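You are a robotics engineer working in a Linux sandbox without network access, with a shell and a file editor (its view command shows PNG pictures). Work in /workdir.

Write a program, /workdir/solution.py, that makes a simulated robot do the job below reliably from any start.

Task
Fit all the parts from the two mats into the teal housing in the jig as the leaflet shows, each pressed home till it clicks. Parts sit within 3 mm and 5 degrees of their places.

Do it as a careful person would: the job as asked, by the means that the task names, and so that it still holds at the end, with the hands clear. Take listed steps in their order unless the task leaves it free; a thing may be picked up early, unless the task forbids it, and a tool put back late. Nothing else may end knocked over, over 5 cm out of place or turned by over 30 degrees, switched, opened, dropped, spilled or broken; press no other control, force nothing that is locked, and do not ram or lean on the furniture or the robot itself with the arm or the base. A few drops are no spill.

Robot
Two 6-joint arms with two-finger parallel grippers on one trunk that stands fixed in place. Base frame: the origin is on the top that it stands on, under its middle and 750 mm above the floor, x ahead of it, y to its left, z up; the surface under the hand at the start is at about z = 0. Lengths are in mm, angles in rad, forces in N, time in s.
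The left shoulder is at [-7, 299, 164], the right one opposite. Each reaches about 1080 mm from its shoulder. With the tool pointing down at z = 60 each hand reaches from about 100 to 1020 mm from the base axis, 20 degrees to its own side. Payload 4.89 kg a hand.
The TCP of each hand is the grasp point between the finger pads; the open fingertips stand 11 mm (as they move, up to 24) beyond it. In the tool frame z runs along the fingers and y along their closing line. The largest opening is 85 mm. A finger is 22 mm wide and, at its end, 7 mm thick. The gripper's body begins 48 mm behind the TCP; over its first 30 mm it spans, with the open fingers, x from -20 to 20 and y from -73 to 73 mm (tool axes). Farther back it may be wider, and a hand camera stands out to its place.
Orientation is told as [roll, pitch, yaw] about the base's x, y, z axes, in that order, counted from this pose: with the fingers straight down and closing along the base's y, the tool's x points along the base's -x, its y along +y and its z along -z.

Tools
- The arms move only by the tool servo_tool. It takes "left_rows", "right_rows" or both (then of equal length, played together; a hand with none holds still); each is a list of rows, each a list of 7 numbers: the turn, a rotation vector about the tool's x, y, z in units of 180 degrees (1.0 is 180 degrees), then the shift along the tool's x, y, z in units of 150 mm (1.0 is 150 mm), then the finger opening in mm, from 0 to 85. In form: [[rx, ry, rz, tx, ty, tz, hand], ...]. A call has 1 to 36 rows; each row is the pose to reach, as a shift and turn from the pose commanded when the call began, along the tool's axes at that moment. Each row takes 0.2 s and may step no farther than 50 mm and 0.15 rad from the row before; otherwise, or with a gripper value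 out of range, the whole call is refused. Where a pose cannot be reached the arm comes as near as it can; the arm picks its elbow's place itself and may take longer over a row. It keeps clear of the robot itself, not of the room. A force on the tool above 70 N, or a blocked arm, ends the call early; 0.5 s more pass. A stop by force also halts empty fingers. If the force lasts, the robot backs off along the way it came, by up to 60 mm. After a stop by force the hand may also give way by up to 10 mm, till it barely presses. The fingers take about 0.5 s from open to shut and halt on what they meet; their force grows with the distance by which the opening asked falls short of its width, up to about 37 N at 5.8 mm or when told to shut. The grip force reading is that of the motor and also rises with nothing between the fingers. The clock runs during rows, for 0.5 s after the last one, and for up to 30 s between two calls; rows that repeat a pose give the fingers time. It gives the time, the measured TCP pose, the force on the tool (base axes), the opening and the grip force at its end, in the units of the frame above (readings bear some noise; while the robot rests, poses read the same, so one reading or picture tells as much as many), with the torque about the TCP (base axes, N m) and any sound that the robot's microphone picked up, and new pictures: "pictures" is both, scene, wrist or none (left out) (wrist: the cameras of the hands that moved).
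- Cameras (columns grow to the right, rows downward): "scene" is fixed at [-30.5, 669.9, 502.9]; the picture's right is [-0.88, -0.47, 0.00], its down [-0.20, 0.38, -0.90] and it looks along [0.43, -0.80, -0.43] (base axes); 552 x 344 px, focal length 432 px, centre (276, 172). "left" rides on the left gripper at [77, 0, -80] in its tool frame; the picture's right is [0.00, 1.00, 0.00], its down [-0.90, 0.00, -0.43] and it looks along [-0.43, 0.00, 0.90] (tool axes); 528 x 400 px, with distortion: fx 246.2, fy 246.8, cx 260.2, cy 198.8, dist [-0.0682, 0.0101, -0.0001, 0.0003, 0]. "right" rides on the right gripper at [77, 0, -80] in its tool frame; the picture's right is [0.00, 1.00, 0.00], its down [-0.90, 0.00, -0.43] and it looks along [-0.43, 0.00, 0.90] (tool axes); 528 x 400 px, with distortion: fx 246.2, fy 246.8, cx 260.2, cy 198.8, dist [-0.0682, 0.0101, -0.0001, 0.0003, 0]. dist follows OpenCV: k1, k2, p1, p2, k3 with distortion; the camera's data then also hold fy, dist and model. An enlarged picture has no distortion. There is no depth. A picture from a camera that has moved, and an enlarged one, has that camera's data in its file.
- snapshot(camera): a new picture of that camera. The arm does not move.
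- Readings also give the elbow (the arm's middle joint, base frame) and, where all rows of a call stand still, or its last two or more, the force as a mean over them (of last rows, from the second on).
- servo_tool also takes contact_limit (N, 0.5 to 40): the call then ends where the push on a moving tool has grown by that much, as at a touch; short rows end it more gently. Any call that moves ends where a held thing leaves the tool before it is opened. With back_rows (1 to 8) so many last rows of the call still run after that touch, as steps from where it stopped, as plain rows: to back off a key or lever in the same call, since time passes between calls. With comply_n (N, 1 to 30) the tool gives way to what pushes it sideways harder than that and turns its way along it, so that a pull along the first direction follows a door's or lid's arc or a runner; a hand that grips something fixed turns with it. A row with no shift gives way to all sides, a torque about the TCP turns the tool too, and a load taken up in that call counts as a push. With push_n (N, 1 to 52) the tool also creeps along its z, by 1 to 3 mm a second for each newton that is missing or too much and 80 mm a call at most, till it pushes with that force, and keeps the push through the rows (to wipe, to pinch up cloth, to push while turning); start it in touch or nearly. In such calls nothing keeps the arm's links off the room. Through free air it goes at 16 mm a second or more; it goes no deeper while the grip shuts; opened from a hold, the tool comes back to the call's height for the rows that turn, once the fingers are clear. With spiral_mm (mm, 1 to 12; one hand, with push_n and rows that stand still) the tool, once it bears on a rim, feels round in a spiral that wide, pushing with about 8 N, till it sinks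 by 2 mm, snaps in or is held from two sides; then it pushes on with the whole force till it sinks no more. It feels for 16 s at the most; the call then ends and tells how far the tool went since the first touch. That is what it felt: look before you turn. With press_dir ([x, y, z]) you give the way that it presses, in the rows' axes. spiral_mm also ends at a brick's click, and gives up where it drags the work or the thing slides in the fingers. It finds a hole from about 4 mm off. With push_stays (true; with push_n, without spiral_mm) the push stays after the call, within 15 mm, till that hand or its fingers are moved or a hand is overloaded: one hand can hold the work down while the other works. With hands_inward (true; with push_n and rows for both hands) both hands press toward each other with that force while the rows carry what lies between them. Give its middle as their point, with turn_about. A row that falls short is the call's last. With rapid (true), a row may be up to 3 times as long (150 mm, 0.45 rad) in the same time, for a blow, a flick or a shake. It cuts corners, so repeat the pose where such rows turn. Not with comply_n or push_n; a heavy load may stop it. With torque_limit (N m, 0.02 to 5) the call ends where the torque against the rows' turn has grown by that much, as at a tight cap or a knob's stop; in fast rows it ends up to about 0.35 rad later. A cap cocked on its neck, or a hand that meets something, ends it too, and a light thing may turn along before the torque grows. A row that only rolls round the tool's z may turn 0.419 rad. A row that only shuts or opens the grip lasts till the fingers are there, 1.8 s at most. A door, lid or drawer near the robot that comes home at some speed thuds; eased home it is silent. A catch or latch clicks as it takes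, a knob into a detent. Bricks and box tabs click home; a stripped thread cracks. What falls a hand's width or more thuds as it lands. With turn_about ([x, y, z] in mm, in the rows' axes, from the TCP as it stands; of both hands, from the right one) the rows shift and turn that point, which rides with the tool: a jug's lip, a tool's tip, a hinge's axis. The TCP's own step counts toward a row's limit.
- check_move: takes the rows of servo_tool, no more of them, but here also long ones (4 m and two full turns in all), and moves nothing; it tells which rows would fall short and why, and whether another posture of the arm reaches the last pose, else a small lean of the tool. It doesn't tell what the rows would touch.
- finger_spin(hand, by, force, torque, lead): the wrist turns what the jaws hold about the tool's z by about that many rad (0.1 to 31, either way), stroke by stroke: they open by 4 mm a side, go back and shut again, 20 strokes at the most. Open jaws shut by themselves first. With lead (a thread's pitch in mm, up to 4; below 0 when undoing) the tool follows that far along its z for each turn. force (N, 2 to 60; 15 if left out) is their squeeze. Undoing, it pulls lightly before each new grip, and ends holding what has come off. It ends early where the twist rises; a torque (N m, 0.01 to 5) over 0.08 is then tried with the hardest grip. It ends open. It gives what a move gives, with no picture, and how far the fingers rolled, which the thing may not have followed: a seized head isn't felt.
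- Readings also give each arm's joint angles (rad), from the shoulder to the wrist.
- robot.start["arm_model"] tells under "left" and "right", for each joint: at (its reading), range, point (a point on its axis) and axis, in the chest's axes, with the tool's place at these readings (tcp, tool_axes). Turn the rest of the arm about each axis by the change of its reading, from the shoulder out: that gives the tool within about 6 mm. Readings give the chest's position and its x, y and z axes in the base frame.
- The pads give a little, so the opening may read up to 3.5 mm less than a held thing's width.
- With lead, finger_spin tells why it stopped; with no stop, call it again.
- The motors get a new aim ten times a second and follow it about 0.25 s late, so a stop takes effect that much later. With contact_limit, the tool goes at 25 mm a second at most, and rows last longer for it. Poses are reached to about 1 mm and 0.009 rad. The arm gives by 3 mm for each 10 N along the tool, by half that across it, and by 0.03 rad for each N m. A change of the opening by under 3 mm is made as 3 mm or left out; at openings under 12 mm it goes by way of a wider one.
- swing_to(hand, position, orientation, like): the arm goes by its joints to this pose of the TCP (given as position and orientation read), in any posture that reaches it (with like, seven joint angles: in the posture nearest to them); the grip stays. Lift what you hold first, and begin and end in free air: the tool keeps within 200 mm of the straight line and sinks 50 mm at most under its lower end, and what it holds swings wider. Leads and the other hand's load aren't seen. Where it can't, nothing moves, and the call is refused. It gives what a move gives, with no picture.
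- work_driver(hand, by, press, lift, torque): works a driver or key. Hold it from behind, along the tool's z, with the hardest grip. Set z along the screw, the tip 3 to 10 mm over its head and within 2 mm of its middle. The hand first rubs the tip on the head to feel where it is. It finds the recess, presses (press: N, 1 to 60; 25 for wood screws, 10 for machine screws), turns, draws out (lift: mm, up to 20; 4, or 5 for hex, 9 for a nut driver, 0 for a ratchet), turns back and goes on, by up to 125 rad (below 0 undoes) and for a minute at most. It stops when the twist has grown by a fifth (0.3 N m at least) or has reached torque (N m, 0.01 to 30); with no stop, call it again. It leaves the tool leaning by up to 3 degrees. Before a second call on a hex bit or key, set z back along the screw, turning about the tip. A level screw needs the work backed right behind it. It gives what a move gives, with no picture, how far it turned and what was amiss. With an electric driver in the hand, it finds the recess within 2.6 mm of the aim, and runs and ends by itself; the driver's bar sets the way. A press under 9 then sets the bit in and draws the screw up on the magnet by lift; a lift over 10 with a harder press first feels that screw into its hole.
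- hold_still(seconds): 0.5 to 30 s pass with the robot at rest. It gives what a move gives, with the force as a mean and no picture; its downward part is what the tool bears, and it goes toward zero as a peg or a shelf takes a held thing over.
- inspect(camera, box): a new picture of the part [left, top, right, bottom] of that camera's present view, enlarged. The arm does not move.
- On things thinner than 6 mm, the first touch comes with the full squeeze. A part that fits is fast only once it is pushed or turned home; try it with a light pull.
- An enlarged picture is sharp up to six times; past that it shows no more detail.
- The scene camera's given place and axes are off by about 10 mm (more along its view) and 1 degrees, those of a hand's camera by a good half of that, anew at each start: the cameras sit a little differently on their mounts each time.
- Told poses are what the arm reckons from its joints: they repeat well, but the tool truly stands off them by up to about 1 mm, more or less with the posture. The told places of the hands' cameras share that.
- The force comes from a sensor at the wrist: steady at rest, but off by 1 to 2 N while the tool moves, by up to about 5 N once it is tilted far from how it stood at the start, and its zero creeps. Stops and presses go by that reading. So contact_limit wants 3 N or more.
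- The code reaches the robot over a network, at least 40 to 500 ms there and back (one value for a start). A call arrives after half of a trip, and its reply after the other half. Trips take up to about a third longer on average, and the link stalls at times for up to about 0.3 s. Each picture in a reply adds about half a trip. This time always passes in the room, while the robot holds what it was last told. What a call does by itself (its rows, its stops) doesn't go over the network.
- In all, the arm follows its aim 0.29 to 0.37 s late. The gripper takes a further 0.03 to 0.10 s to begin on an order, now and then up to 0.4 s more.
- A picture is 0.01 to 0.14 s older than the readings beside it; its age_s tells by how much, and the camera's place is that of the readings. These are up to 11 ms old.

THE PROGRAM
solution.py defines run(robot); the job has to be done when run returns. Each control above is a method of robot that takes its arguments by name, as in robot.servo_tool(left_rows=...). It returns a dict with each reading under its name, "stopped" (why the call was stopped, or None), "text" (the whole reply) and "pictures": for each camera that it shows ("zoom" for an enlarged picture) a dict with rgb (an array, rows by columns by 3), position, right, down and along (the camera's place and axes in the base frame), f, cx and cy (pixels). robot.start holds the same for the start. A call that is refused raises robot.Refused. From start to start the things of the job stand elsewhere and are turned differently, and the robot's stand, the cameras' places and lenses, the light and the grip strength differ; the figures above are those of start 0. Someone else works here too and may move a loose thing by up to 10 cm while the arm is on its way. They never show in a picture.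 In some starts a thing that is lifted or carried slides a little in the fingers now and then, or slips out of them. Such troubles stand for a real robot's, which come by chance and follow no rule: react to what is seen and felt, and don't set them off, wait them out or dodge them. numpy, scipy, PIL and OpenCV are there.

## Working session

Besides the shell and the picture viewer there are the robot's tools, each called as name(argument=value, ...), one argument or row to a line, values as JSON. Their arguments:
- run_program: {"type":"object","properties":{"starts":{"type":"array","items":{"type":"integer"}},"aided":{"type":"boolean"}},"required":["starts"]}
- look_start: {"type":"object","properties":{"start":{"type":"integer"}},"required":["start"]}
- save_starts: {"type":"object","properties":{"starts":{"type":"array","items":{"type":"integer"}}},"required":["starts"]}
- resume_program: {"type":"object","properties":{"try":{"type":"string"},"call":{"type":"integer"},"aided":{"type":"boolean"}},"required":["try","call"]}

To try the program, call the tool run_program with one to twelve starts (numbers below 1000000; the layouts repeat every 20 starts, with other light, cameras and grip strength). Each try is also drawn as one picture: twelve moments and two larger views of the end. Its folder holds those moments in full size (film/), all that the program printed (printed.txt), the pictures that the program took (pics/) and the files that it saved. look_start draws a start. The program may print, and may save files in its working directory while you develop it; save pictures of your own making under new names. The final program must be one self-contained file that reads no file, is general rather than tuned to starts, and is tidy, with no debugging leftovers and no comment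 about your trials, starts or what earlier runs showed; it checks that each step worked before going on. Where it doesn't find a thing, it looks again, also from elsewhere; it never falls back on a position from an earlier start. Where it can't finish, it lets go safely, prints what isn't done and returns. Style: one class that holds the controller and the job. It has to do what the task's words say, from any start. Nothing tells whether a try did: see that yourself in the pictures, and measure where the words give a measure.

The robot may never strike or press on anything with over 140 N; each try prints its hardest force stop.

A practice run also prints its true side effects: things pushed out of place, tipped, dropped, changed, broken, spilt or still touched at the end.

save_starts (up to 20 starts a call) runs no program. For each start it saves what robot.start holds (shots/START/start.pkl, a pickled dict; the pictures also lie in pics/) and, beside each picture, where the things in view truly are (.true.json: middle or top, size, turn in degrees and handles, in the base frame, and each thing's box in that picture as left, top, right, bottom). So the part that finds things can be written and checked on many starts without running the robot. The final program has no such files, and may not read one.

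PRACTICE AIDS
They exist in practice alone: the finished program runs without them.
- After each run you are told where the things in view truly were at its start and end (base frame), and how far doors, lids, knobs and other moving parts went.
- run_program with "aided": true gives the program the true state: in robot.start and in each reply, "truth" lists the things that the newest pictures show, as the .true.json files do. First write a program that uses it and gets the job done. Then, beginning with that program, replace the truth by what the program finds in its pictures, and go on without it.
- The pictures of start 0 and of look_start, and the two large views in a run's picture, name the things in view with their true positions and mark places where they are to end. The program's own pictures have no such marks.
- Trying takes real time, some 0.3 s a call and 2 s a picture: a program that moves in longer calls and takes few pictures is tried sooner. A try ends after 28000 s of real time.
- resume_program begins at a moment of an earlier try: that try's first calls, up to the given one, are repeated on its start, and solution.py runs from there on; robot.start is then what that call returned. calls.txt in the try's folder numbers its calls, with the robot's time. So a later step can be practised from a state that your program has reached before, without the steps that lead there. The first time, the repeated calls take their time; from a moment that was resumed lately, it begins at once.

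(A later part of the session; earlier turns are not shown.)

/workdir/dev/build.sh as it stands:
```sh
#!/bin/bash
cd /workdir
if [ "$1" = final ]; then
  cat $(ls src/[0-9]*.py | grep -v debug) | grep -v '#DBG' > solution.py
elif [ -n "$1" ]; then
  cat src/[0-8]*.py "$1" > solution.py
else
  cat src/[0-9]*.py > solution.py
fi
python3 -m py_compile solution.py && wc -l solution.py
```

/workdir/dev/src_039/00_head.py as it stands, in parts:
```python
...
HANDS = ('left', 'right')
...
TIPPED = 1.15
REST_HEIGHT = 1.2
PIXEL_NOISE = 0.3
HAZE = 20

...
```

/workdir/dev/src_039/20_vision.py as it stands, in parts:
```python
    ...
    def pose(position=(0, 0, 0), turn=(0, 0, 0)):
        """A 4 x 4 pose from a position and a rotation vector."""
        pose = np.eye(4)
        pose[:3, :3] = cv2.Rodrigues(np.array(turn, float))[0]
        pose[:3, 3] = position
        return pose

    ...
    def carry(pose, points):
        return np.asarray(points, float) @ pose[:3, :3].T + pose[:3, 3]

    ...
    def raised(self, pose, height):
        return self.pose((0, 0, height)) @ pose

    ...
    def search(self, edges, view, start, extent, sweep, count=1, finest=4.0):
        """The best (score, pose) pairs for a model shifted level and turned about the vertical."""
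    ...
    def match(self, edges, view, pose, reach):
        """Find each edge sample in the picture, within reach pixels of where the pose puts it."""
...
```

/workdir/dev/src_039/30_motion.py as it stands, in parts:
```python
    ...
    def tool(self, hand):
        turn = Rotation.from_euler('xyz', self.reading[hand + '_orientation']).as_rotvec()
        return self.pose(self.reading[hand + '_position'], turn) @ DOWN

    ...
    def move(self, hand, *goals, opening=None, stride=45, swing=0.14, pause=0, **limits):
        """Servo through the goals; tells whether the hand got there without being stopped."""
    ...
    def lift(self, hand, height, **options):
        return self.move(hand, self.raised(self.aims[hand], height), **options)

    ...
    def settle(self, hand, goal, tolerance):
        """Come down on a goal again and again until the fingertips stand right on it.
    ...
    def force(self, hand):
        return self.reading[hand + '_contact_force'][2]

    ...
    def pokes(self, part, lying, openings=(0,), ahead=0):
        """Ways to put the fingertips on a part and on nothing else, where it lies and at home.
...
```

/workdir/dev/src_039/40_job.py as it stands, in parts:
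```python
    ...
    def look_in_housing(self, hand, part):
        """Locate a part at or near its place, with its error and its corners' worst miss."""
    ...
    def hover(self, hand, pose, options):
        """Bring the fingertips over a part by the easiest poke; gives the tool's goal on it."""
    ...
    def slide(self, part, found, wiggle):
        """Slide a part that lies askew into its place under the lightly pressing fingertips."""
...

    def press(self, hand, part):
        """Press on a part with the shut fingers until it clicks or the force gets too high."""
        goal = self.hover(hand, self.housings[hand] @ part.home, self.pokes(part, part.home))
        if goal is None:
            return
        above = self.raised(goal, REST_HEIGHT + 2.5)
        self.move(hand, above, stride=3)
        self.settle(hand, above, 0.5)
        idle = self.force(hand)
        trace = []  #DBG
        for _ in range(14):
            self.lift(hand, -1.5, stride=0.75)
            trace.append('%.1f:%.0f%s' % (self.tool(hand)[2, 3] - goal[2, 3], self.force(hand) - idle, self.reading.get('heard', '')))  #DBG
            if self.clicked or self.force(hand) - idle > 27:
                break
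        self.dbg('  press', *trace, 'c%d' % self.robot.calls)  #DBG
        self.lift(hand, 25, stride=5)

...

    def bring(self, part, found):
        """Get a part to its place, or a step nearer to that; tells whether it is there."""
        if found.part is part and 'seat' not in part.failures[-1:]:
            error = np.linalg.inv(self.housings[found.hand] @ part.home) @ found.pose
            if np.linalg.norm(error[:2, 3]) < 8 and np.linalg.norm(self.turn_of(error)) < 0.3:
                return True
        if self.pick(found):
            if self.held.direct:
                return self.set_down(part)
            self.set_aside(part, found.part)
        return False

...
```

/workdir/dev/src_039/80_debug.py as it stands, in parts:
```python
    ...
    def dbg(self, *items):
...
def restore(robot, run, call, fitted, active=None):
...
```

```bash
cd /workdir; cat dev/ed.py; python3 - <<'E'
exec(open('dev/ed.py').read())
s=open('src/40_job.py').read()
a=s.index('    def press(self, hand, part):')
b=s.index('    def bring(self, part, found):')
new='''    def press(self, hand, part, circling):
        """Press on a part until it clicks or the force gets too high.

        Circling fingertips free a part that rides on its pocket's rim or tips under them.
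        """
        goal = self.hover(hand, self.housings[hand] @ part.home, self.pokes(part, part.home))
        if goal is None:
            return
        above = self.raised(goal, REST_HEIGHT + 2.5)
        self.move(hand, above, stride=3)
        self.settle(hand, above, 0.5)
        idle = self.force(hand)
        trace = []  #DBG
        for _ in range(14):
            self.lift(hand, -1.5, stride=0.75)
            trace.append('%.1f:%.0f%s' % (self.tool(hand)[2, 3] - goal[2, 3], self.force(hand) - idle, self.reading.get('heard', '')))  #DBG
            if self.clicked or self.force(hand) - idle > (3 if circling else PRESS_FORCE):
                break
        if circling and not self.clicked:
            down = -self.aims[hand][2, :3]
            self.move(hand, pause=1, push_n=PRESS_FORCE, spiral_mm=3, press_dir=down.tolist())
            trace.append('spiral %s %s' % (self.tool(hand)[:3, 3] - goal[:3, 3], self.reading.get('heard', '')))  #DBG
        self.dbg('  press', *trace, 'c%d' % self.robot.calls)  #DBG
        self.lift(hand, 25, stride=5)

    def seat(self, hand, part):
        """Set right a part that lies at its place and press it; tells whether it is home."""
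        tolerance, presses = 1.4, 0
        part.failures.append('seat')
        for _ in range(9):
            found = self.look_in_housing(hand, part)
            if not found or self.clicked and found.miss < 3:
                break
            self.clicked = False
            if found.miss > tolerance:
                self.slide(part, found, 0)
                tolerance += 0.3
                continue
            if presses and presses % 2 == 0:
                self.slide(part, found, 1.0)
            if not self.clicked:
                self.press(hand, part, circling=presses % 2 == 1)
            presses += 1
        if found and self.clicked:
            self.proofs.append(found.view)
        return self.clicked

'''
open('src/40_job.py','w').write(s[:a]+new+s[b:])
s=open('src/00_head.py').read()
s=s.replace('REST_HEIGHT = 1.2\n','REST_HEIGHT = 1.2\nPRESS_FORCE = 27\n')
open('src/00_head.py','w').write(s)
E
grep -h -A1 "MODE" runs/040_start5/log.txt | sed -n 16,17p; python3 dev/blk.py 040 9 selfie 60 all | grep -A8 MODE | cut -c1-150
cat > dev/e9.py <<'E'

CASES = [('039_start46', 427, 6, (0, 0)), ('039_start58', 363, 6, (0, 0)), ('039_start54', 270, 3, (0, 0)), ('039_start54', 698, 13, (0, 0)),
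         ('040_start0', 385, 5, (-0.64, 0.64)), ('040_start5', 408, 5, (0.8, -0.4))]


def run(robot):
    import re
    for name, call, index, bias in CASES:
        line = [l for l in open('/workdir/runs/%s/calls.txt' % name) if re.match(r'\s*%d\b' % call, l)]
        clock = [float(x) for x in re.findall(r'\d+\.\d+', line[0])]
        if any(abs(c - robot.start['clock']) < 1.5 for c in clock):
            break
    else:
        print('no case', robot.start['clock'])
        return
    self, parts = restore(robot, name, call, index)
    part = self.parts[index]
    hand = [h for h in HANDS if h not in self.parked][0]
    part.home = self.pose((*bias, 0)) @ part.home
    self.dbg('==', part.name, name)
    for k in range(3):
        self.press(hand, part, True)
        self.look_in_housing(hand, part)
        if self.clicked:
            break
    self.dbg('RESULT', self.clicked)
    print(open('log.txt').read())
E
grep -E "^ *(426|427|428)\b" runs/039_start46/calls.txt; dev/build.sh dev/e9.py
```

```text
def sub(path, old, new, count=1):
    path='/workdir/src/'+path
    s=open(path).read()
    assert s.count(old)>=1, ('missing', old[:80])
    assert count!=1 or s.count(old)==1, ('ambiguous', old[:80])
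    open(path,'w').write(s.replace(old,new))
def method(path, name, text):
    """replace a whole method (with decorators) by text ('' deletes it)"""
    import re
    path='/workdir/src/'+path
    L=open(path).read().split('\n')
    i=[k for k,l in enumerate(L) if l.startswith('    def %s('%name)]
    assert len(i)==1,(name,i)
    a=b=i[0]
    while L[a-1].startswith('    @'): a-=1
    b+=1
    while b<len(L) and (L[b].startswith('        ') or L[b]==''): b+=1
    L[a:b]=(text.strip('\n').split('\n')+['']) if text else []
    open(path,'w').write('\n'.join(L))
  MODE 7 bias [ 0.82 -0.36]
  look #60 c383 1.00 [380.46 -86.03  17.88] deg[ 0.4  0.7 -0. ]
 MODE 3 bias [-0.89 0.16]
 look #59 c364 1.00 [377.97 -86.02 17.91] deg[-0. 0.7 -0.5]
 lies [ 0.37 -0.45 1.48] deg[-0.1 0.6 -0.6] miss 0.66
 poke [ 1.53 0. 25.8 ] 0.30 0
 slid [-0.1 0.42 -0.08] deg[ 0.2 -0.1 0. ] [ 1.6 -2.1 3.2] c369
 poke [ 1.53 0. 25.8 ] 0.30 0
 settle 0 [ 0.3 -0.33 0.25]
 press 2.9:0 1.6:1 1.5:3 0.6:4 0.1:7 -0.2:12 -0.2:14 -0.2:16 -0.3:21 -0.4:23 -0.4:25 -0.4:30 c385
 look #60 c389 1.00 [378.72 -85.51 17.9 ] deg[ 1.2 0.4 -0.4]
426 651.0 s servo_tool
427 651.2 s inspect
428 651.6 s check_move
1446 solution.py
```

```bash
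cd /workdir; sed -i "s/('040_start5', 408, 5, (0.8, -0.4))\]/('040_start5', 408, 5, (0.82, -0.36)), ('040_start9', 389, 5, (-0.89, 0.16))]/" dev/e9.py; sed -i "s/self, parts = restore(robot, name, call, index)/self, parts = restore(robot, name, call, index)/" dev/e9.py; dev/build.sh dev/e9.py; for x in "039_start46 426" "039_start58 362" "039_start54 269" "039_start54 697" "040_start0 384" "040_start5 407" "040_start9 388"; do set -- $x; grep -A1 -E "^ *$2\b" runs/$1/calls.txt | paste -s; done
```

```text
1446 solution.py
426 651.0 s servo_tool	427 651.2 s inspect
362 573.4 s servo_tool	363 573.7 s inspect
269 411.2 s servo_tool	270 411.4 s inspect
697 988.0 s servo_tool	698 988.1 s inspect
384 563.1 s servo_tool	385 563.3 s inspect
407 796.7 s servo_tool	408 797.3 s inspect
388 652.9 s servo_tool	389 653.3 s inspect
```

resume_program(
  try="039_start46",
  call=426,
)

```text
start 46: the program ran to its end; ended at 696 s after 11 calls; force stops 0; side effects: none; picture: runs/041_start46/film.png
truly, at the start (base frame, mm): main camera middle [422.0, 193.0, 15.0], turned -95.0 degrees; wide-angle camera middle [427.0, 246.0, 14.0], turned -95.0 degrees; earpiece speaker middle [431.0, 298.0, 14.0], turned -95.0 degrees; selfie camera middle [434.0, 346.0, 14.0], turned -95.0 degrees; headphone socket middle [357.0, 354.0, 14.0], turned -95.0 degrees; mainboard middle [359.0, -129.0, 13.0], turned -106.0 degrees; battery pack middle [335.0, 209.0, 14.0], turned -95.0 degrees; side key module middle [267.0, -136.0, 13.0], turned -106.0 degrees; aerial module middle [254.0, -182.0, 13.0], turned -106.0 degrees; buzzer motor middle [243.0, 263.0, 13.0], turned -95.0 degrees; loudspeaker middle [239.0, 207.0, 14.0], turned -95.0 degrees; charging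 coil middle [352.0, 292.0, 12.0], turned -95.0 degrees; link board middle [271.0, -87.0, 12.0], turned -106.0 degrees; long cover plate middle [249.0, 341.0, 12.0], turned -95.0 degrees; leaflet middle [614.0, 30.0, 133.0], turned -90.0 degrees; scuffed housing middle [473.0, 30.0, 5.0], turned 3.0 degrees
truly, at the end (base frame, mm): main camera middle [375.0, 54.0, 15.0], turned -90.0 degrees; wide-angle camera middle [354.0, 54.0, 15.0], turned -91.0 degrees; earpiece speaker middle [380.0, 31.0, 14.0], turned -92.0 degrees; selfie camera middle [380.0, 13.0, 14.0], turned -89.0 degrees; headphone socket middle [378.0, 1.0, 14.0], turned -90.0 degrees; mainboard middle [354.0, 19.0, 13.0], turned -90.0 degrees; battery pack middle [335.0, 209.0, 14.0], turned -95.0 degrees; side key module middle [267.0, -136.0, 13.0], turned -106.0 degrees; aerial module middle [254.0, -182.0, 13.0], turned -106.0 degrees; buzzer motor middle [243.0, 263.0, 13.0], turned -95.0 degrees; loudspeaker middle [239.0, 207.0, 14.0], turned -95.0 degrees; charging board middle [245.0, 15.0, 14.0], turned -90.0 degrees; charging coil middle [352.0, 292.0, 12.0], turned -95.0 degrees; link board middle [271.0, -87.0, 12.0], turned -106.0 degrees; short cover plate middle [159.0, -157.0, 12.0], turned -106.0 degrees; long cover plate middle [249.0, 341.0, 12.0], turned -95.0 degrees
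  peaks charging board 0.63(175,-75,0) 0.35(251,329,0) 0.35(438,92,0) 0.34(183,-77,0) 0.33(358,-123,0)
  peaks mainboard 0.55(358,-128,0) 0.33(355,-137,0) 0.30(364,-105,0) 0.29(372,-121,0) 0.29(361,-119,0)
  peaks wide-angle camera 0.75(425,247,0) 0.52(338,-192,0) 0.52(423,192,0) 0.47(354,-131,0) 0.45(308,218,0)
  peaks main camera 0.79(421,193,0) 0.57(338,-193,0) 0.55(425,248,0) 0.51(360,-117,0) 0.49(356,-131,0)
  peaks earpiece 0.76(429,299,0) 0.63(240,207,0) 0.59(242,263,0) 0.58(357,354,0) 0.55(374,0,0)
  peaks selfie camera 0.66(361,354,0) 0.64(433,347,0) 0.58(262,-184,0) 0.55(242,262,0) 0.54(239,211,0)
  peaks headphone socket 0.86(355,354,0) 0.73(157,-164,0) 0.70(242,263,0) 0.65(240,206,0) 0.57(188,-67,0)
  peaks buzzer 0.76(242,263,0) 0.57(427,249,0) 0.56(355,355,0) 0.55(156,-164,0) 0.53(252,-180,0)
  peaks loudspeaker 0.83(238,207,0) 0.57(462,106,0) 0.55(376,3,0) 0.54(243,206,0) 0.54(423,193,0)
  peaks aerial 0.70(253,-180,0) 0.51(259,-182,0) 0.49(247,-179,0) 0.39(241,-177,0) 0.37(265,-184,0)
  peaks side key 0.76(266,-135,0) 0.40(257,-135,0) 0.38(275,-137,0) 0.37(307,214,0) 0.36(468,106,0)
  peaks shield can 0.77(324,-245,0) 0.60(358,-132,0) 0.57(465,106,0) 0.57(247,-179,0) 0.56(260,-183,0)
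  peaks card reader 0.74(339,-193,0) 0.57(424,192,0) 0.53(426,247,0) 0.49(363,-116,0) 0.47(237,205,0)
  peaks battery 0.75(334,209,0) 0.51(335,215,0) 0.46(328,210,0) 0.42(340,209,0) 0.42(334,203,0)
  peaks charging coil 0.78(351,293,0) 0.58(345,293,0) 0.39(244,15,0) 0.35(447,88,0) 0.34(238,15,0)
  peaks link board 0.79(270,-85,0) 0.60(277,-87,0) 0.56(262,-83,0) 0.56(396,21,0) 0.52(350,0,0)
  peaks short cover 0.90(158,-155,0) 0.57(452,101,0) 0.56(377,19,0) 0.55(247,332,0) 0.53(477,104,0)
  peaks long cover 0.84(248,340,0) 0.59(378,17,0) 0.55(480,105,0) 0.52(465,103,0) 0.52(458,102,0)
== headphone socket 039_start46
  poke [ 0.    3.53 25.8 ] 0.30 0
   settle 0 [-0.2   0.25 -0.27]
    ! c434 stopped in row 2 (left hand): it sank and bears again, or is held from two  {'the left tool went since the first touch': '[0.7, -1.3, -0.8]', 'heard': 'snap'}
  press 2.6:-0 1.4:2 1.1:5 spiral [ 0.70753854 -1.68809981  0.01955222] snap c434
  look #1 c438 1.00 [376.51   1.44  16.58] deg[ 1.2 -1.3  0. ]
  lies [ 0.03 -0.72 -0.  ] deg[ 1.2 -1.4 -0.2] miss 0.75
RESULT True
```

```bash
cd /workdir; sed -i "s/print(open('log.txt').read())/print('==' + open('log.txt').read().split('==')[1])/" dev/e9.py; dev/build.sh dev/e9.py
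```

```text
1446 solution.py
```

resume_program(
  try="039_start54",
  call=269,
)

```text
start 54: the program ran to its end; ended at 526 s after 35 calls; force stops 0; side effects: none; picture: runs/042_start54/film.png
truly, at the start (base frame, mm): main camera middle [397.0, 174.0, 15.0], turned -102.0 degrees; wide-angle camera middle [408.0, 227.0, 14.0], turned -102.0 degrees; earpiece speaker middle [419.0, 278.0, 14.0], turned -102.0 degrees; selfie camera middle [429.0, 325.0, 14.0], turned -102.0 degrees; mainboard middle [429.0, -198.0, 13.0], turned -113.0 degrees; battery pack middle [313.0, 202.0, 14.0], turned -102.0 degrees; side key module middle [337.0, -193.0, 13.0], turned -113.0 degrees; aerial module middle [318.0, -237.0, 13.0], turned -113.0 degrees; loudspeaker middle [217.0, 212.0, 14.0], turned -102.0 degrees; charging board middle [255.0, -122.0, 14.0], turned -113.0 degrees; card reader middle [402.0, -260.0, 12.0], turned -113.0 degrees; shield can middle [381.0, -310.0, 12.0], turned -113.0 degrees; charging coil middle [340.0, 283.0, 12.0], turned -102.0 degrees; link board middle [347.0, -145.0, 12.0], turned -113.0 degrees; short cover plate middle [228.0, -200.0, 12.0], turned -113.0 degrees; long cover plate middle [245.0, 344.0, 12.0], turned -102.0 degrees
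truly, at the end (base frame, mm): main camera middle [376.0, 55.0, 17.0], turned -90.0 degrees; wide-angle camera middle [354.0, 54.0, 15.0], turned -90.0 degrees; earpiece speaker middle [419.0, 278.0, 14.0], turned -102.0 degrees; selfie camera middle [429.0, 325.0, 14.0], turned -102.0 degrees; mainboard middle [354.0, 19.0, 13.0], turned -90.0 degrees; battery pack middle [313.0, 202.0, 14.0], turned -102.0 degrees; side key module middle [337.0, -193.0, 13.0], turned -113.0 degrees; aerial module middle [318.0, -237.0, 13.0], turned -113.0 degrees; loudspeaker middle [217.0, 212.0, 14.0], turned -102.0 degrees; charging board middle [245.0, 16.0, 14.0], turned -90.0 degrees; card reader middle [402.0, -260.0, 12.0], turned -113.0 degrees; shield can middle [381.0, -310.0, 12.0], turned -113.0 degrees; charging coil middle [340.0, 283.0, 12.0], turned -102.0 degrees; link board middle [347.0, -145.0, 12.0], turned -113.0 degrees; short cover plate middle [228.0, -200.0, 12.0], turned -113.0 degrees; long cover plate middle [245.0, 344.0, 12.0], turned -102.0 degrees
== main camera 039_start54
  poke [ 0.   0.  23.6] 0.00 0
   settle 1 [ 0.39 -0.29  0.1 ]
    ! c278  {'the left tool went since the first touch': '[2.8, -2.1, 0.0]'}
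  press 2.0:0 1.6:2 1.2:6 spiral [ 3.13643522 -2.97790027  1.50308087]  c278
  look #1 c282 1.00 [376.18  53.37  19.73] deg[0.5 0.7 0.7]
  lies [ 0.32 -1.43  1.34] deg[0.4 0.7 0.5] miss 1.56
  poke [ 0.   0.  23.6] 0.00 0
   settle 0 [ 0.34 -0.1   0.3 ]
    ! c289  {'the left tool went since the first touch': '[1.6, 1.1, -0.2]'}
  press 1.9:-0 1.6:2 1.4:5 spiral [1.73643522 1.12209973 1.30308087]  c289
  look #2 c293 1.00 [376.62  54.55  19.31] deg[ 0.1 -1.8 -0.4]
  lies [ 0.76 -0.25  0.92] deg[ 0.  -1.8 -0.6] miss 0.93
  poke [ 0.   0.  23.6] 0.00 0
   settle 1 [-0.09  0.25  0.1 ]
    ! c301  {'the left tool went since the first touch': '[1.5, 2.1, -0.1]'}
  press 2.9:0 1.5:2 1.3:6 spiral [1.23643522 2.42209973 1.30308087]  c301
  look #3 c305 1.00 [376.77  54.78  19.01] deg[-0.3 -1.8  0.7]
  lies [ 0.91 -0.02  0.61] deg[-0.4 -1.8  0.5] miss 1.00
RESULT False
```

resume_program(
  try="039_start54",
  call=697,
)

```text
start 54: the program ran to its end; ended at 1100 s after 33 calls; force stops 0; side effects: none; picture: runs/043_start54/film.png
truly, at the start (base frame, mm): main camera middle [397.0, 174.0, 15.0], turned -102.0 degrees; wide-angle camera middle [408.0, 227.0, 14.0], turned -102.0 degrees; earpiece speaker middle [419.0, 278.0, 14.0], turned -102.0 degrees; selfie camera middle [429.0, 325.0, 14.0], turned -102.0 degrees; mainboard middle [429.0, -198.0, 13.0], turned -113.0 degrees; battery pack middle [313.0, 202.0, 14.0], turned -102.0 degrees; side key module middle [337.0, -193.0, 13.0], turned -113.0 degrees; aerial module middle [318.0, -237.0, 13.0], turned -113.0 degrees; loudspeaker middle [217.0, 212.0, 14.0], turned -102.0 degrees; charging board middle [255.0, -122.0, 14.0], turned -113.0 degrees; card reader middle [402.0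, -260.0, 12.0], turned -113.0 degrees; shield can middle [381.0, -310.0, 12.0], turned -113.0 degrees; charging coil middle [340.0, 283.0, 12.0], turned -102.0 degrees; link board middle [347.0, -145.0, 12.0], turned -113.0 degrees; short cover plate middle [228.0, -200.0, 12.0], turned -113.0 degrees; long cover plate middle [245.0, 344.0, 12.0], turned -102.0 degrees
truly, at the end (base frame, mm): main camera middle [375.0, 54.0, 15.0], turned -91.0 degrees; wide-angle camera middle [354.0, 54.0, 15.0], turned -90.0 degrees; mainboard middle [354.0, 19.0, 13.0], turned -90.0 degrees; battery pack middle [301.0, 38.0, 16.0], turned -90.0 degrees; side key module middle [319.0, 3.0, 13.0], turned -91.0 degrees; aerial module middle [281.0, 3.0, 13.0], turned -90.0 degrees; buzzer motor middle [255.0, 55.0, 14.0], turned -91.0 degrees; loudspeaker middle [239.0, 53.0, 14.0], turned -92.0 degrees; charging board middle [245.0, 16.0, 14.0], turned -90.0 degrees; card reader middle [354.0, 31.0, 17.0], turned -89.0 degrees; shield can middle [354.0, 15.0, 17.0], turned -90.0 degrees; charging coil middle [340.0, 283.0, 12.0], turned -102.0 degrees; link board middle [347.0, -145.0, 12.0], turned -113.0 degrees; short cover plate middle [228.0, -200.0, 12.0], turned -113.0 degrees; long cover plate middle [245.0, 344.0, 12.0], turned -102.0 degrees; teal housing middle [308.0, 30.0, 15.0], turned -90.0 degrees
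== battery 039_start54
  poke [ 0.   0.  23.6] 0.00 0
   settle 0 [-0.02  0.29 -0.19]
    ! c705  {'the left tool went since the first touch': '[3.1, 0.1, 0.0]'}
  press 1.8:0 1.4:3 1.3:6 spiral [3.17050689 0.22586057 1.00506662]  c705
  look #1 c709 0.96 [302.07  38.02  17.64] deg[-0.2 -0.8  0.2]
  lies [ 0.64 -0.48  0.85] deg[-0.3 -0.8 -0. ] miss 0.83
  poke [ 0.   0.  23.6] 0.00 0
   settle 0 [ 0.36  0.3  -0.19]
    ! c716  {'the left tool went since the first touch': '[0.8, 2.2, 0.0]'}
  press 2.7:0 1.3:2 1.2:6 spiral [1.17050689 2.52586057 1.10506662]  c716
  look #2 c720 0.99 [301.31  38.79  17.56] deg[ 0.4 -1.3  0.7]
  lies [-0.11  0.3   0.77] deg[ 0.4 -1.3  0.4] miss 0.65
  poke [ 0.   0.  23.6] 0.00 0
   settle 0 [-0.15  0.22 -0.09]
    ! c727  {'the left tool went since the first touch': '[2.3, 1.1, 0.0]'}
  press 2.4:0 1.4:2 1.3:6 spiral [2.07050689 1.22586057 1.20506662]  c727
  look #3 c731 0.99 [302.2   38.88  17.82] deg[ 0.4 -0.7  0.2]
  lies [0.78 0.39 1.02] deg[ 0.4 -0.8 -0.1] miss 0.91
RESULT False
```

resume_program(
  try="040_start0",
  call=384,
)

```text
start 0: the program ran to its end; ended at 679 s after 34 calls; force stops 0; side effects: none; picture: runs/044_start0/film.png
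truly, at the start (base frame, mm): main camera middle [362.0, 87.0, 15.0], turned -91.0 degrees; wide-angle camera middle [362.0, 141.0, 14.0], turned -91.0 degrees; earpiece speaker middle [363.0, 193.0, 14.0], turned -91.0 degrees; selfie camera middle [363.0, 241.0, 14.0], turned -91.0 degrees; headphone socket middle [285.0, 244.0, 14.0], turned -91.0 degrees; mainboard middle [388.0, -229.0, 13.0], turned -88.0 degrees; battery pack middle [274.0, 98.0, 14.0], turned -91.0 degrees; side key module middle [304.0, -264.0, 13.0], turned -88.0 degrees; aerial module middle [306.0, -312.0, 13.0], turned -88.0 degrees; buzzer motor middle [178.0, 145.0, 13.0], turned -91.0 degrees; loudspeaker middle [178.0, 89.0, 14.0], turned -91.0 degrees; charging board middle [198.0, -237.0, 14.0], turned -88.0 degrees; card reader middle [391.0, -296.0, 12.0], turned -88.0 degrees; shield can middle [393.0, -350.0, 12.0], turned -88.0 degrees; charging coil middle [285.0, 182.0, 12.0], turned -91.0 degrees; link board middle [292.0, -217.0, 12.0], turned -88.0 degrees
truly, at the end (base frame, mm): main camera middle [375.0, -46.0, 15.0], turned -90.0 degrees; wide-angle camera middle [354.0, -46.0, 15.0], turned -90.0 degrees; earpiece speaker middle [380.0, -69.0, 14.0], turned -90.0 degrees; selfie camera middle [379.0, -86.0, 15.0], turned -89.0 degrees; headphone socket middle [285.0, 244.0, 14.0], turned -91.0 degrees; mainboard middle [354.0, -81.0, 13.0], turned -90.0 degrees; battery pack middle [274.0, 98.0, 14.0], turned -91.0 degrees; side key module middle [304.0, -264.0, 13.0], turned -88.0 degrees; aerial module middle [306.0, -312.0, 13.0], turned -88.0 degrees; buzzer motor middle [178.0, 145.0, 13.0], turned -91.0 degrees; loudspeaker middle [178.0, 89.0, 14.0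], turned -91.0 degrees; charging board middle [245.0, -84.0, 14.0], turned -90.0 degrees; card reader middle [391.0, -296.0, 12.0], turned -88.0 degrees; shield can middle [393.0, -350.0, 12.0], turned -88.0 degrees; charging coil middle [285.0, 182.0, 12.0], turned -91.0 degrees; link board middle [292.0, -217.0, 12.0], turned -88.0 degrees
== selfie camera 040_start0
  poke [ 1.53 -1.   25.8 ] 0.30 0
   settle 1 [ 0.33 -0.07 -0.35]
    ! c393  {'the left tool went since the first touch': '[-0.6, -6.0, -0.9]'}
  press 2.4:-0 1.5:3 0.6:4 spiral [-0.65354885 -6.56475746 -0.34656055]  c393
  look #1 c397 0.98 [379.17 -86.04  17.79] deg[0.3 0.6 1.5]
  lies [ 1.08 -0.32  1.44] deg[0.3 0.5 1.6] miss 1.33
  poke [ 1.53 -1.   25.8 ] 0.30 0
   settle 0 [ 0.37 -0.32 -0.27]
    ! c404  {'the left tool went since the first touch': '[0.0, 0.0, -0.5]'}
  press 2.3:-0 1.4:2 0.7:4 spiral [ 0.04645115 -0.66475746 -0.14656055]  c404
  look #2 c408 1.00 [379.2  -86.75  17.79] deg[ 0.1  0.6 -0.1]
  lies [ 1.12 -1.03  1.44] deg[ 0.1  0.5 -0. ] miss 1.52
  poke [ 1.53 -1.   25.8 ] 0.30 0
   settle 0 [-0.19  0.11  0.24]
    ! c415  {'the left tool went since the first touch': '[-4.5, -4.5, -1.1]'}
  press 2.3:0 1.6:1 0.9:4 spiral [-4.85354885 -4.66475746 -0.74656055]  c415
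  look #3 c419 1.00 [378.09 -85.98  17.91] deg[0.  0.  0.6]
  lies [ 0.   -0.27  1.56] deg[-0.  -0.1  0.7] miss 0.34
RESULT False
```

resume_program(
  try="040_start5",
  call=407,
)

```text
start 5: the program ran to its end; ended at 932 s after 36 calls; force stops 0; side effects: none; picture: runs/045_start5/film.png
truly, at the start (base frame, mm): mainboard middle [420.0, -237.0, 13.0], turned -85.0 degrees; battery pack middle [270.0, 107.0, 14.0], turned -61.0 degrees; side key module middle [338.0, -277.0, 13.0], turned -85.0 degrees; aerial module middle [342.0, -325.0, 13.0], turned -85.0 degrees; loudspeaker middle [190.0, 52.0, 14.0], turned -61.0 degrees; charging board middle [231.0, -254.0, 14.0], turned -85.0 degrees; card reader middle [427.0, -305.0, 12.0], turned -85.0 degrees; shield can middle [431.0, -359.0, 12.0], turned -85.0 degrees; charging coil middle [237.0, 185.0, 12.0], turned -61.0 degrees; link board middle [323.0, -230.0, 12.0], turned -85.0 degrees; short cover plate middle [244.0, -335.0, 12.0], turned -85.0 degrees; long cover plate middle [125.0, 169.0, 12.0], turned -61.0 degrees; leaflet middle [614.0, -70.0, 133.0], turned -90.0 degrees; scuffed housing middle [473.0, -70.0, 5.0], turned 3.0 degrees; parts mat middle [335.0, -309.0, 6.0], turned -85.0 degrees; parts mat middle [328.0, -680.0, 6.0], turned -90.0 degrees
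truly, at the end (base frame, mm): earpiece speaker middle [380.0, -69.0, 14.0], turned -90.0 degrees; selfie camera middle [379.0, -87.0, 15.0], turned -91.0 degrees; mainboard middle [354.0, -81.0, 13.0], turned -90.0 degrees; battery pack middle [270.0, 107.0, 14.0], turned -61.0 degrees; loudspeaker middle [190.0, 52.0, 14.0], turned -61.0 degrees; charging board middle [245.0, -85.0, 14.0], turned -90.0 degrees; charging coil middle [237.0, 185.0, 12.0], turned -61.0 degrees; link board middle [323.0, -230.0, 12.0], turned -85.0 degrees; short cover plate middle [244.0, -335.0, 12.0], turned -85.0 degrees; long cover plate middle [125.0, 169.0, 12.0], turned -61.0 degrees; scuffed housing middle [473.0, -70.0, 5.0], turned 3.0 degrees; teal housing middle [308.0, -70.0, 15.0], turned -90.0 degrees; leaflet middle [614.0, -70.0, 133.0], turned -90.0 degrees; parts mat middle [335.0, -309.0, 6.0], turned -85.0 degrees; parts mat middle [236.0, 159.0, 6.0], turned -61.0 degrees
== selfie camera 040_start5
  poke [-1.53  0.   25.8 ] 0.30 0
   settle 2 [-0.3   0.11 -0.19]
    ! c418  {'the left tool went since the first touch': '[1.1, -0.8, -0.8]'}
  press 2.5:0 1.3:1 1.0:3 0.2:5 spiral [ 1.637268   -0.73856612 -0.83263933]  c418
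  look #1 c422 1.00 [379.46 -87.22  17.74] deg[ 0.4  0.8 -1.8]
  lies [-1.64 -0.5   1.  ] deg[ 0.5  0.8 -1.8] miss 1.94
  poke [-1.53  0.   25.8 ] 0.30 0
   settle 0 [ 0.24 -0.13  0.2 ]
    ! c429  {'the left tool went since the first touch': '[-0.1, 0.0, -1.0]'}
  press 2.1:-0 1.2:-0 0.6:4 spiral [ 0.637268    0.36143388 -0.43263933]  c429
  look #2 c433 1.00 [379.79 -86.84  17.87] deg[0.5 0.7 0.9]
  lies [-1.31 -0.12  1.14] deg[0.7 0.7 0.8] miss 1.41
  poke [-1.53  0.   25.8 ] 0.30 0
   settle 0 [ 0.29  0.19 -0.22]
    ! c440  {'the left tool went since the first touch': '[-0.6, -1.4, -0.3]'}
  press 1.7:-0 1.1:1 0.5:4 spiral [ 0.237268   -1.23856612 -0.63263933]  c440
  look #3 c444 1.00 [379.54 -87.1   17.36] deg[-0.6 -3.9 -0.8]
  lies [-1.56 -0.38  0.62] deg[-0.5 -3.9 -0.9] miss 1.72
RESULT False
```

resume_program(
  try="040_start9",
  call=388,
)

```text
start 9: the program ran to its end; ended at 776 s after 35 calls; force stops 0; side effects: none; picture: runs/046_start9/film.png
truly, at the start (base frame, mm): main camera middle [436.0, 135.0, 15.0], turned -75.0 degrees; wide-angle camera middle [422.0, 187.0, 14.0], turned -75.0 degrees; earpiece speaker middle [409.0, 237.0, 14.0], turned -75.0 degrees; selfie camera middle [396.0, 284.0, 14.0], turned -75.0 degrees; mainboard middle [407.0, -230.0, 13.0], turned -80.0 degrees; battery pack middle [349.0, 121.0, 14.0], turned -75.0 degrees; side key module middle [328.0, -277.0, 13.0], turned -80.0 degrees; aerial module middle [337.0, -324.0, 13.0], turned -80.0 degrees; loudspeaker middle [259.0, 87.0, 14.0], turned -75.0 degrees; charging board middle [220.0, -264.0, 14.0], turned -80.0 degrees; card reader middle [419.0, -297.0, 12.0], turned -80.0 degrees; shield can middle [429.0, -350.0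, 12.0], turned -80.0 degrees; charging coil middle [336.0, 205.0, 12.0], turned -75.0 degrees; link board middle [309.0, -232.0, 12.0], turned -80.0 degrees; short cover plate middle [240.0, -344.0, 12.0], turned -80.0 degrees; leaflet middle [614.0, -70.0, 133.0], turned -90.0 degrees
truly, at the end (base frame, mm): main camera middle [375.0, -46.0, 15.0], turned -90.0 degrees; wide-angle camera middle [354.0, -46.0, 15.0], turned -90.0 degrees; earpiece speaker middle [380.0, -69.0, 14.0], turned -90.0 degrees; selfie camera middle [380.0, -87.0, 15.0], turned -90.0 degrees; mainboard middle [354.0, -81.0, 13.0], turned -90.0 degrees; battery pack middle [349.0, 121.0, 14.0], turned -75.0 degrees; side key module middle [328.0, -277.0, 13.0], turned -80.0 degrees; aerial module middle [337.0, -324.0, 13.0], turned -80.0 degrees; card reader middle [419.0, -297.0, 12.0], turned -80.0 degrees; shield can middle [429.0, -350.0, 12.0], turned -80.0 degrees; charging coil middle [336.0, 205.0, 12.0], turned -75.0 degrees; link board middle [309.0, -232.0, 12.0], turned -80.0 degrees; short cover plate middle [240.0, -344.0, 12.0], turned -80.0 degrees; scuffed housing middle [473.0, -70.0, 5.0], turned 3.0 degrees; teal housing middle [308.0, -70.0, 15.0], turned -90.0 degrees; leaflet middle [614.0, -70.0, 133.0], turned -90.0 degrees
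== selfie camera 040_start9
  poke [ 1.53  0.   25.8 ] 0.30 0
   settle 2 [ 0.2  -0.04  0.28]
    ! c398  {'the left tool went since the first touch': '[-3.1, 2.8, -1.0]'}
  press 1.7:0 1.2:2 0.9:4 spiral [-2.98322934  2.39542338 -1.01581862]  c398
  look #1 c402 0.98 [378.58 -86.29  17.89] deg[ 0.1  0.4 -1.8]
  lies [ 0.98 -0.71  1.47] deg[ 0.1  0.3 -1.9] miss 1.47
  poke [ 1.53  0.   25.8 ] 0.30 0
   settle 0 [-0.03  0.26  0.3 ]
    ! c409  {'the left tool went since the first touch': '[0.3, 0.4, -0.4]'}
  press 2.2:-0 1.4:1 0.4:3 spiral [-0.18322934  0.29542338 -0.31581862]  c409
  look #2 c413 0.97 [379.23 -85.38  17.71] deg[0.4 0.3 0.1]
  lies [1.64 0.2  1.29] deg[ 0.3  0.2 -0. ] miss 1.65
  poke [ 1.53  0.   25.8 ] 0.30 0
   settle 0 [-0.2   0.04  0.28]
    ! c420  {'the left tool went since the first touch': '[0.2, -0.4, -0.2]'}
  press 1.9:-1 1.1:1 0.5:3 spiral [-0.08322934 -0.60457662 -0.31581862]  c420
  look #3 c424 1.00 [378.81 -86.03  17.8 ] deg[ 0.9  0.5 -0.2]
  lies [ 1.22 -0.46  1.38] deg[ 0.8  0.4 -0.3] miss 1.33
RESULT False
```

```bash
cd /workdir; cat > dev/e10.py <<'E'

def press(self, hand, part, shift, follow):
    goal = self.hover(hand, self.housings[hand] @ self.pose((*shift, 0)) @ part.home, self.pokes(part, part.home))
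    above = self.raised(goal, REST_HEIGHT + 2.5)
    self.move(hand, above, stride=3)
    self.settle(hand, above, 0.5)
    idle = self.force(hand)
    trace = []
    for _ in range(14):
        way = np.array([0, 0, -1.0]) + follow * goal[:3, 2] * (self.force(hand) - idle > 1.5)
        self.move(hand, self.pose(1.5 * way / np.linalg.norm(way)) @ self.aims[hand], stride=0.75)
        tip = self.carry(self.tool(hand), (0, 0, 24)) - self.carry(goal, (0, 0, 24))
        trace.append('[%.1f %.1f %.1f]:%.0f/%.0f%s' % (*tip, self.force(hand) - idle, self.reading[hand + '_contact_force'][1], self.reading.get('heard', '')))
        if self.clicked or self.force(hand) - idle > 27:
            break
    self.dbg('  press', shift, follow, *trace)
    self.lift(hand, 25, stride=5)


def run(robot):
    self, parts = restore(robot, '039_start46', 427, 6)
    part = self.parts[6]
    hand = [h for h in HANDS if h not in self.parked][0]
    self.dbg('==', part.name)
    for shift, follow in (((0, 0), 0), ((0, 0), 1), ((0, -0.8), 0), ((0, -0.8), 1), ((0, -1.6), 0), ((0, 0.8), 1)):
        press(self, hand, part, shift, follow)
        self.look_in_housing(hand, part)
        if self.clicked:
            break
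    self.dbg('RESULT', self.clicked)
    print('==' + open('log.txt').read().split('==')[1])
E
dev/build.sh dev/e10.py
```

```text
1450 solution.py
```

resume_program(
  try="039_start46",
  call=426,
)

```text
start 46: the program ran to its end; ended at 739 s after 48 calls; force stops 0; side effects: none; picture: runs/047_start46/film.png
truly, at the start (base frame, mm): main camera middle [422.0, 193.0, 15.0], turned -95.0 degrees; wide-angle camera middle [427.0, 246.0, 14.0], turned -95.0 degrees; earpiece speaker middle [431.0, 298.0, 14.0], turned -95.0 degrees; selfie camera middle [434.0, 346.0, 14.0], turned -95.0 degrees; headphone socket middle [357.0, 354.0, 14.0], turned -95.0 degrees; mainboard middle [359.0, -129.0, 13.0], turned -106.0 degrees; battery pack middle [335.0, 209.0, 14.0], turned -95.0 degrees; side key module middle [267.0, -136.0, 13.0], turned -106.0 degrees; aerial module middle [254.0, -182.0, 13.0], turned -106.0 degrees; buzzer motor middle [243.0, 263.0, 13.0], turned -95.0 degrees; loudspeaker middle [239.0, 207.0, 14.0], turned -95.0 degrees; charging coil middle [352.0, 292.0, 12.0], turned -95.0 degrees; link board middle [271.0, -87.0, 12.0], turned -106.0 degrees; long cover plate middle [249.0, 341.0, 12.0], turned -95.0 degrees; leaflet middle [614.0, 30.0, 133.0], turned -90.0 degrees; scuffed housing middle [473.0, 30.0, 5.0], turned 3.0 degrees
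truly, at the end (base frame, mm): main camera middle [375.0, 54.0, 15.0], turned -90.0 degrees; wide-angle camera middle [354.0, 54.0, 15.0], turned -91.0 degrees; earpiece speaker middle [380.0, 31.0, 14.0], turned -92.0 degrees; selfie camera middle [379.0, 14.0, 14.0], turned -88.0 degrees; headphone socket middle [377.0, 1.0, 14.0], turned -90.0 degrees; mainboard middle [354.0, 19.0, 13.0], turned -90.0 degrees; battery pack middle [335.0, 209.0, 14.0], turned -95.0 degrees; side key module middle [267.0, -136.0, 13.0], turned -106.0 degrees; aerial module middle [254.0, -182.0, 13.0], turned -106.0 degrees; buzzer motor middle [243.0, 263.0, 13.0], turned -95.0 degrees; loudspeaker middle [239.0, 207.0, 14.0], turned -95.0 degrees; charging board middle [245.0, 15.0, 14.0], turned -90.0 degrees; charging coil middle [352.0, 292.0, 12.0], turned -95.0 degrees; link board middle [271.0, -87.0, 12.0], turned -106.0 degrees; short cover plate middle [159.0, -157.0, 12.0], turned -106.0 degrees; long cover plate middle [249.0, 341.0, 12.0], turned -95.0 degrees
== headphone socket
  poke [ 0.    3.53 25.8 ] 0.30 0
   settle 1 [0.37 0.2  0.05]
  press (0, 0) 0 [0.5 0.1 2.6]:-0/-0 [0.4 0.3 1.3]:2/0 [0.5 0.1 1.0]:5/0 [0.5 0.2 0.9]:8/2 [0.4 0.4 0.1]:10/3 [0.4 0.5 0.1]:14/3 [0.4 0.5 -0.0]:20/5 [0.5 0.5 -0.1]:22/6 [0.5 0.5 -0.1]:25/8 [0.5 0.5 -0.2]:31/9
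  look #1 c445 1.00 [376.15   1.3   17.67] deg[ 0.7 -1.   0.5]
  lies [-0.33 -0.86  1.09] deg[ 0.7 -1.1  0.3] miss 0.95
  poke [ 0.    3.53 25.8 ] 0.30 0
   settle 1 [ 0.41 -0.19 -0.28]
  press (0, 0) 1 [0.3 -0.3 2.6]:1/-1 [0.3 -0.4 1.3]:2/0 [0.3 0.1 0.9]:5/-0 [0.7 0.4 0.3]:7/-1 [0.9 0.4 -0.0]:10/0 [0.9 0.4 -0.1]:14/0 [0.9 0.3 -0.2]:20/2 [0.5 0.1 -0.1]:22/2 [0.6 0.2 -0.1]:24/3 [0.6 0.2 -0.2]:29/2
  look #2 c463 1.00 [375.79   2.89  17.88] deg[ 1.3 -0.5  0.4]
  lies [-0.68  0.74  1.3 ] deg[ 1.2 -0.5  0.2] miss 1.03
  poke [ 0.    3.53 25.8 ] 0.30 0
   settle 0 [-0.48  0.02 -0.01]
  press (0, -0.8) 0 [-0.4 -0.2 2.8]:0/-0 [-0.5 -0.1 1.3]:2/-0 [-0.4 -0.3 1.0]:5/-0 [-0.4 -0.6 0.7]:8/0 [-0.1 -0.5 -0.3]:9/0snap
  look #3 c475 1.00 [376.28   2.35  16.48] deg[ 1.3 -1.4  0.5]
  lies [-0.19  0.19 -0.1 ] deg[ 1.2 -1.4  0.3] miss 0.31
RESULT True
```

```bash
cd /workdir; cat > dev/hp.py <<'E'
import sys,glob,re
part=sys.argv[1]
rows=[]
for p in sys.argv[2:]:
  for d in sorted(glob.glob('/workdir/runs/%s*'%p)):
    try: t=open(d+'/log.txt').read()
    except: continue
    for blk in t.split('\n== ')[1:]:
        if not blk.startswith(part): continue
        last=None; slid=False; st=None
        for l in blk.split('\n'):
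            if ' lies ' in l: last=[float(x) for x in re.search(r'\[([^\]]*)\]',l).group(1).split()]; slid=False
            if ' slid ' in l: slid=True
            if ' poke ' in l: poke=l.strip()
            if 'settle' in l and '[' in l: st=[float(x) for x in re.search(r'\[([^\]]*)\]',l).group(1).split()]
            if l.startswith('  press') and last and not slid:
                f=max(int(x) for x in re.findall(r':(-?\d+)',l))
                rows.append((st[1]-last[1],st[0]-last[0],'snap' in l,f,d[-11:],poke))
for r in sorted(rows): print('%.2f %.2f'%r[:2],*r[2:])
E
python3 dev/hp.py headphone 02 031 032 033 034 035 036 037 039 | head -90
```

```text
-1.18 -0.52 False 30 /023_start6 poke [ 0.    3.53 25.8 ] 0.30 0
-0.94 -0.37 True 8 039_start42 poke [ 0.    3.53 25.8 ] 0.30 0
-0.90 -0.12 True 10 /023_start4 poke [ 0.    3.53 25.8 ] 0.30 0
-0.83 -0.76 True 24 /035_start9 poke [ 0.    3.53 25.8 ] 0.30 0
-0.74 -0.81 True 10 /021_start2 poke [ 0.    3.53 25.8 ] 0.30 0
-0.69 0.28 True 11 039_start56 poke [ 0.    3.53 25.8 ] 0.30 0
-0.67 -0.64 True 9 /037_start8 poke [ 0.    3.53 25.8 ] 0.30 0
-0.64 0.47 True 10 /035_start1 poke [ 0.    3.53 25.8 ] 0.30 0
-0.59 -0.49 False 29 031_start18 poke [ 0.    3.53 25.8 ] 0.30 0
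-0.58 -0.72 True 12 039_start59 poke [ 0.    3.53 25.8 ] 0.30 0
-0.57 -0.49 True 25 024_start14 poke [ 0.    3.53 25.8 ] 0.30 0
-0.52 -0.04 True 12 031_start37 poke [ 0.    3.53 25.8 ] 0.30 0
-0.51 -0.75 True 10 039_start53 poke [ 0.    3.53 25.8 ] 0.30 0
-0.42 -0.07 True 12 024_start15 poke [ 0.    3.53 25.8 ] 0.30 0
-0.34 -0.41 True 11 023_start15 poke [ 0.    3.53 25.8 ] 0.30 0
-0.27 -0.39 True 13 031_start22 poke [ 0.    3.53 25.8 ] 0.30 0
-0.18 -0.51 False 29 035_start10 poke [ 0.    3.53 25.8 ] 0.30 0
-0.13 0.13 True 11 034_start35 poke [ 0.    3.53 25.8 ] 0.30 0
-0.06 0.07 True 10 /035_start6 poke [ 0.    3.53 25.8 ] 0.30 0
-0.04 -0.09 True 8 /037_start5 poke [ 0.    3.53 25.8 ] 0.30 0
-0.03 -0.61 True 11 039_start48 poke [ 0.    3.53 25.8 ] 0.30 0
0.00 -0.21 True 7 021_start13 poke [ 0.    3.53 25.8 ] 0.30 0
0.00 -0.05 True 8 /037_start9 poke [ 0.    3.53 25.8 ] 0.30 0
0.01 -0.17 True 12 031_start29 poke [ 0.    3.53 25.8 ] 0.30 0
0.07 -0.07 False 33 /023_start8 poke [ 0.    3.53 25.8 ] 0.30 0
0.10 -0.40 True 8 /037_start7 poke [ 0.    3.53 25.8 ] 0.30 0
0.13 -0.47 True 14 031_start34 poke [ 0.    3.53 25.8 ] 0.30 0
0.14 -0.04 True 8 /021_start1 poke [ 0.    3.53 25.8 ] 0.30 0
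0.18 0.44 True 14 031_start31 poke [ 0.    3.53 25.8 ] 0.30 0
0.19 0.70 False 32 031_start35 poke [ 0.    3.53 25.8 ] 0.30 0
0.20 -0.01 True 8 037_start11 poke [ 0.    3.53 25.8 ] 0.30 0
0.24 -0.08 True 8 037_start12 poke [ 0.    3.53 25.8 ] 0.30 0
0.29 -0.81 True 8 /037_start3 poke [ 0.    3.53 25.8 ] 0.30 0
0.30 -1.08 True 14 024_start11 poke [ 0.    3.53 25.8 ] 0.30 0
0.31 -0.66 True 8 034_start31 poke [ 0.    3.53 25.8 ] 0.30 0
0.36 -0.39 True 8 /035_start4 poke [ 0.    3.53 25.8 ] 0.30 0
0.41 -0.81 True 12 031_start19 poke [ 0.    3.53 25.8 ] 0.30 0
0.41 -0.29 True 12 /023_start5 poke [ 0.    3.53 25.8 ] 0.30 0
0.41 0.20 True 10 037_start10 poke [ 0.    3.53 25.8 ] 0.30 0
0.47 -0.70 True 8 /037_start6 poke [ 0.    3.53 25.8 ] 0.30 0
0.53 -0.76 True 21 031_start32 poke [ 0.    3.53 25.8 ] 0.30 0
0.53 -0.17 True 11 039_start54 poke [ 0.    3.53 25.8 ] 0.30 0
0.56 0.09 True 8 /023_start7 poke [ 0.    3.53 25.8 ] 0.30 0
0.58 0.43 False 28 /024_start9 poke [ 0.    3.53 25.8 ] 0.30 0
0.62 -0.55 True 14 039_start44 poke [ 0.    3.53 25.8 ] 0.30 0
0.64 -0.77 True 12 034_start19 poke [ 0.    3.53 25.8 ] 0.30 0
0.72 -0.43 False 30 /037_start2 poke [ 0.    3.53 25.8 ] 0.30 0
0.73 -0.51 True 10 039_start55 poke [ 0.    3.53 25.8 ] 0.30 0
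0.75 0.64 True 9 /037_start1 poke [ 0.    3.53 25.8 ] 0.30 0
0.76 -0.29 True 12 039_start40 poke [ 0.    3.53 25.8 ] 0.30 0
0.81 0.01 True 11 031_start20 poke [ 0.    3.53 25.8 ] 0.30 0
0.85 0.23 True 15 031_start23 poke [ 0.    3.53 25.8 ] 0.30 0
0.86 -0.08 False 31 039_start58 poke [ 0.    3.53 25.8 ] 0.30 0
0.87 -0.76 True 10 021_start16 poke [ 0.    3.53 25.8 ] 0.30 0
0.88 -0.81 True 16 021_start10 poke [ 0.    3.53 25.8 ] 0.30 0
0.92 -0.22 True 9 /037_start4 poke [ 0.    3.53 25.8 ] 0.30 0
1.00 -0.84 False 28 /035_start8 poke [ 0.    3.53 25.8 ] 0.30 0
1.01 -0.57 False 30 039_start46 poke [ 0.    3.53 25.8 ] 0.30 0
1.03 0.49 True 13 035_start11 poke [ 0.    3.53 25.8 ] 0.30 0
1.15 -0.42 False 29 031_start21 poke [ 0.    3.53 25.8 ] 0.30 0
1.21 -0.56 True 10 039_start57 poke [ 0.    3.53 25.8 ] 0.30 0
1.21 -0.12 False 31 035_start12 poke [ 0.    3.53 25.8 ] 0.30 0
1.22 -0.09 True 16 034_start20 poke [ 0.    3.53 25.8 ] 0.30 0
1.36 -0.46 True 23 /021_start3 poke [ 0.    3.53 25.8 ] 0.30 0
1.40 -0.62 True 8 024_start12 poke [ 0.    3.53 25.8 ] 0.30 0
```

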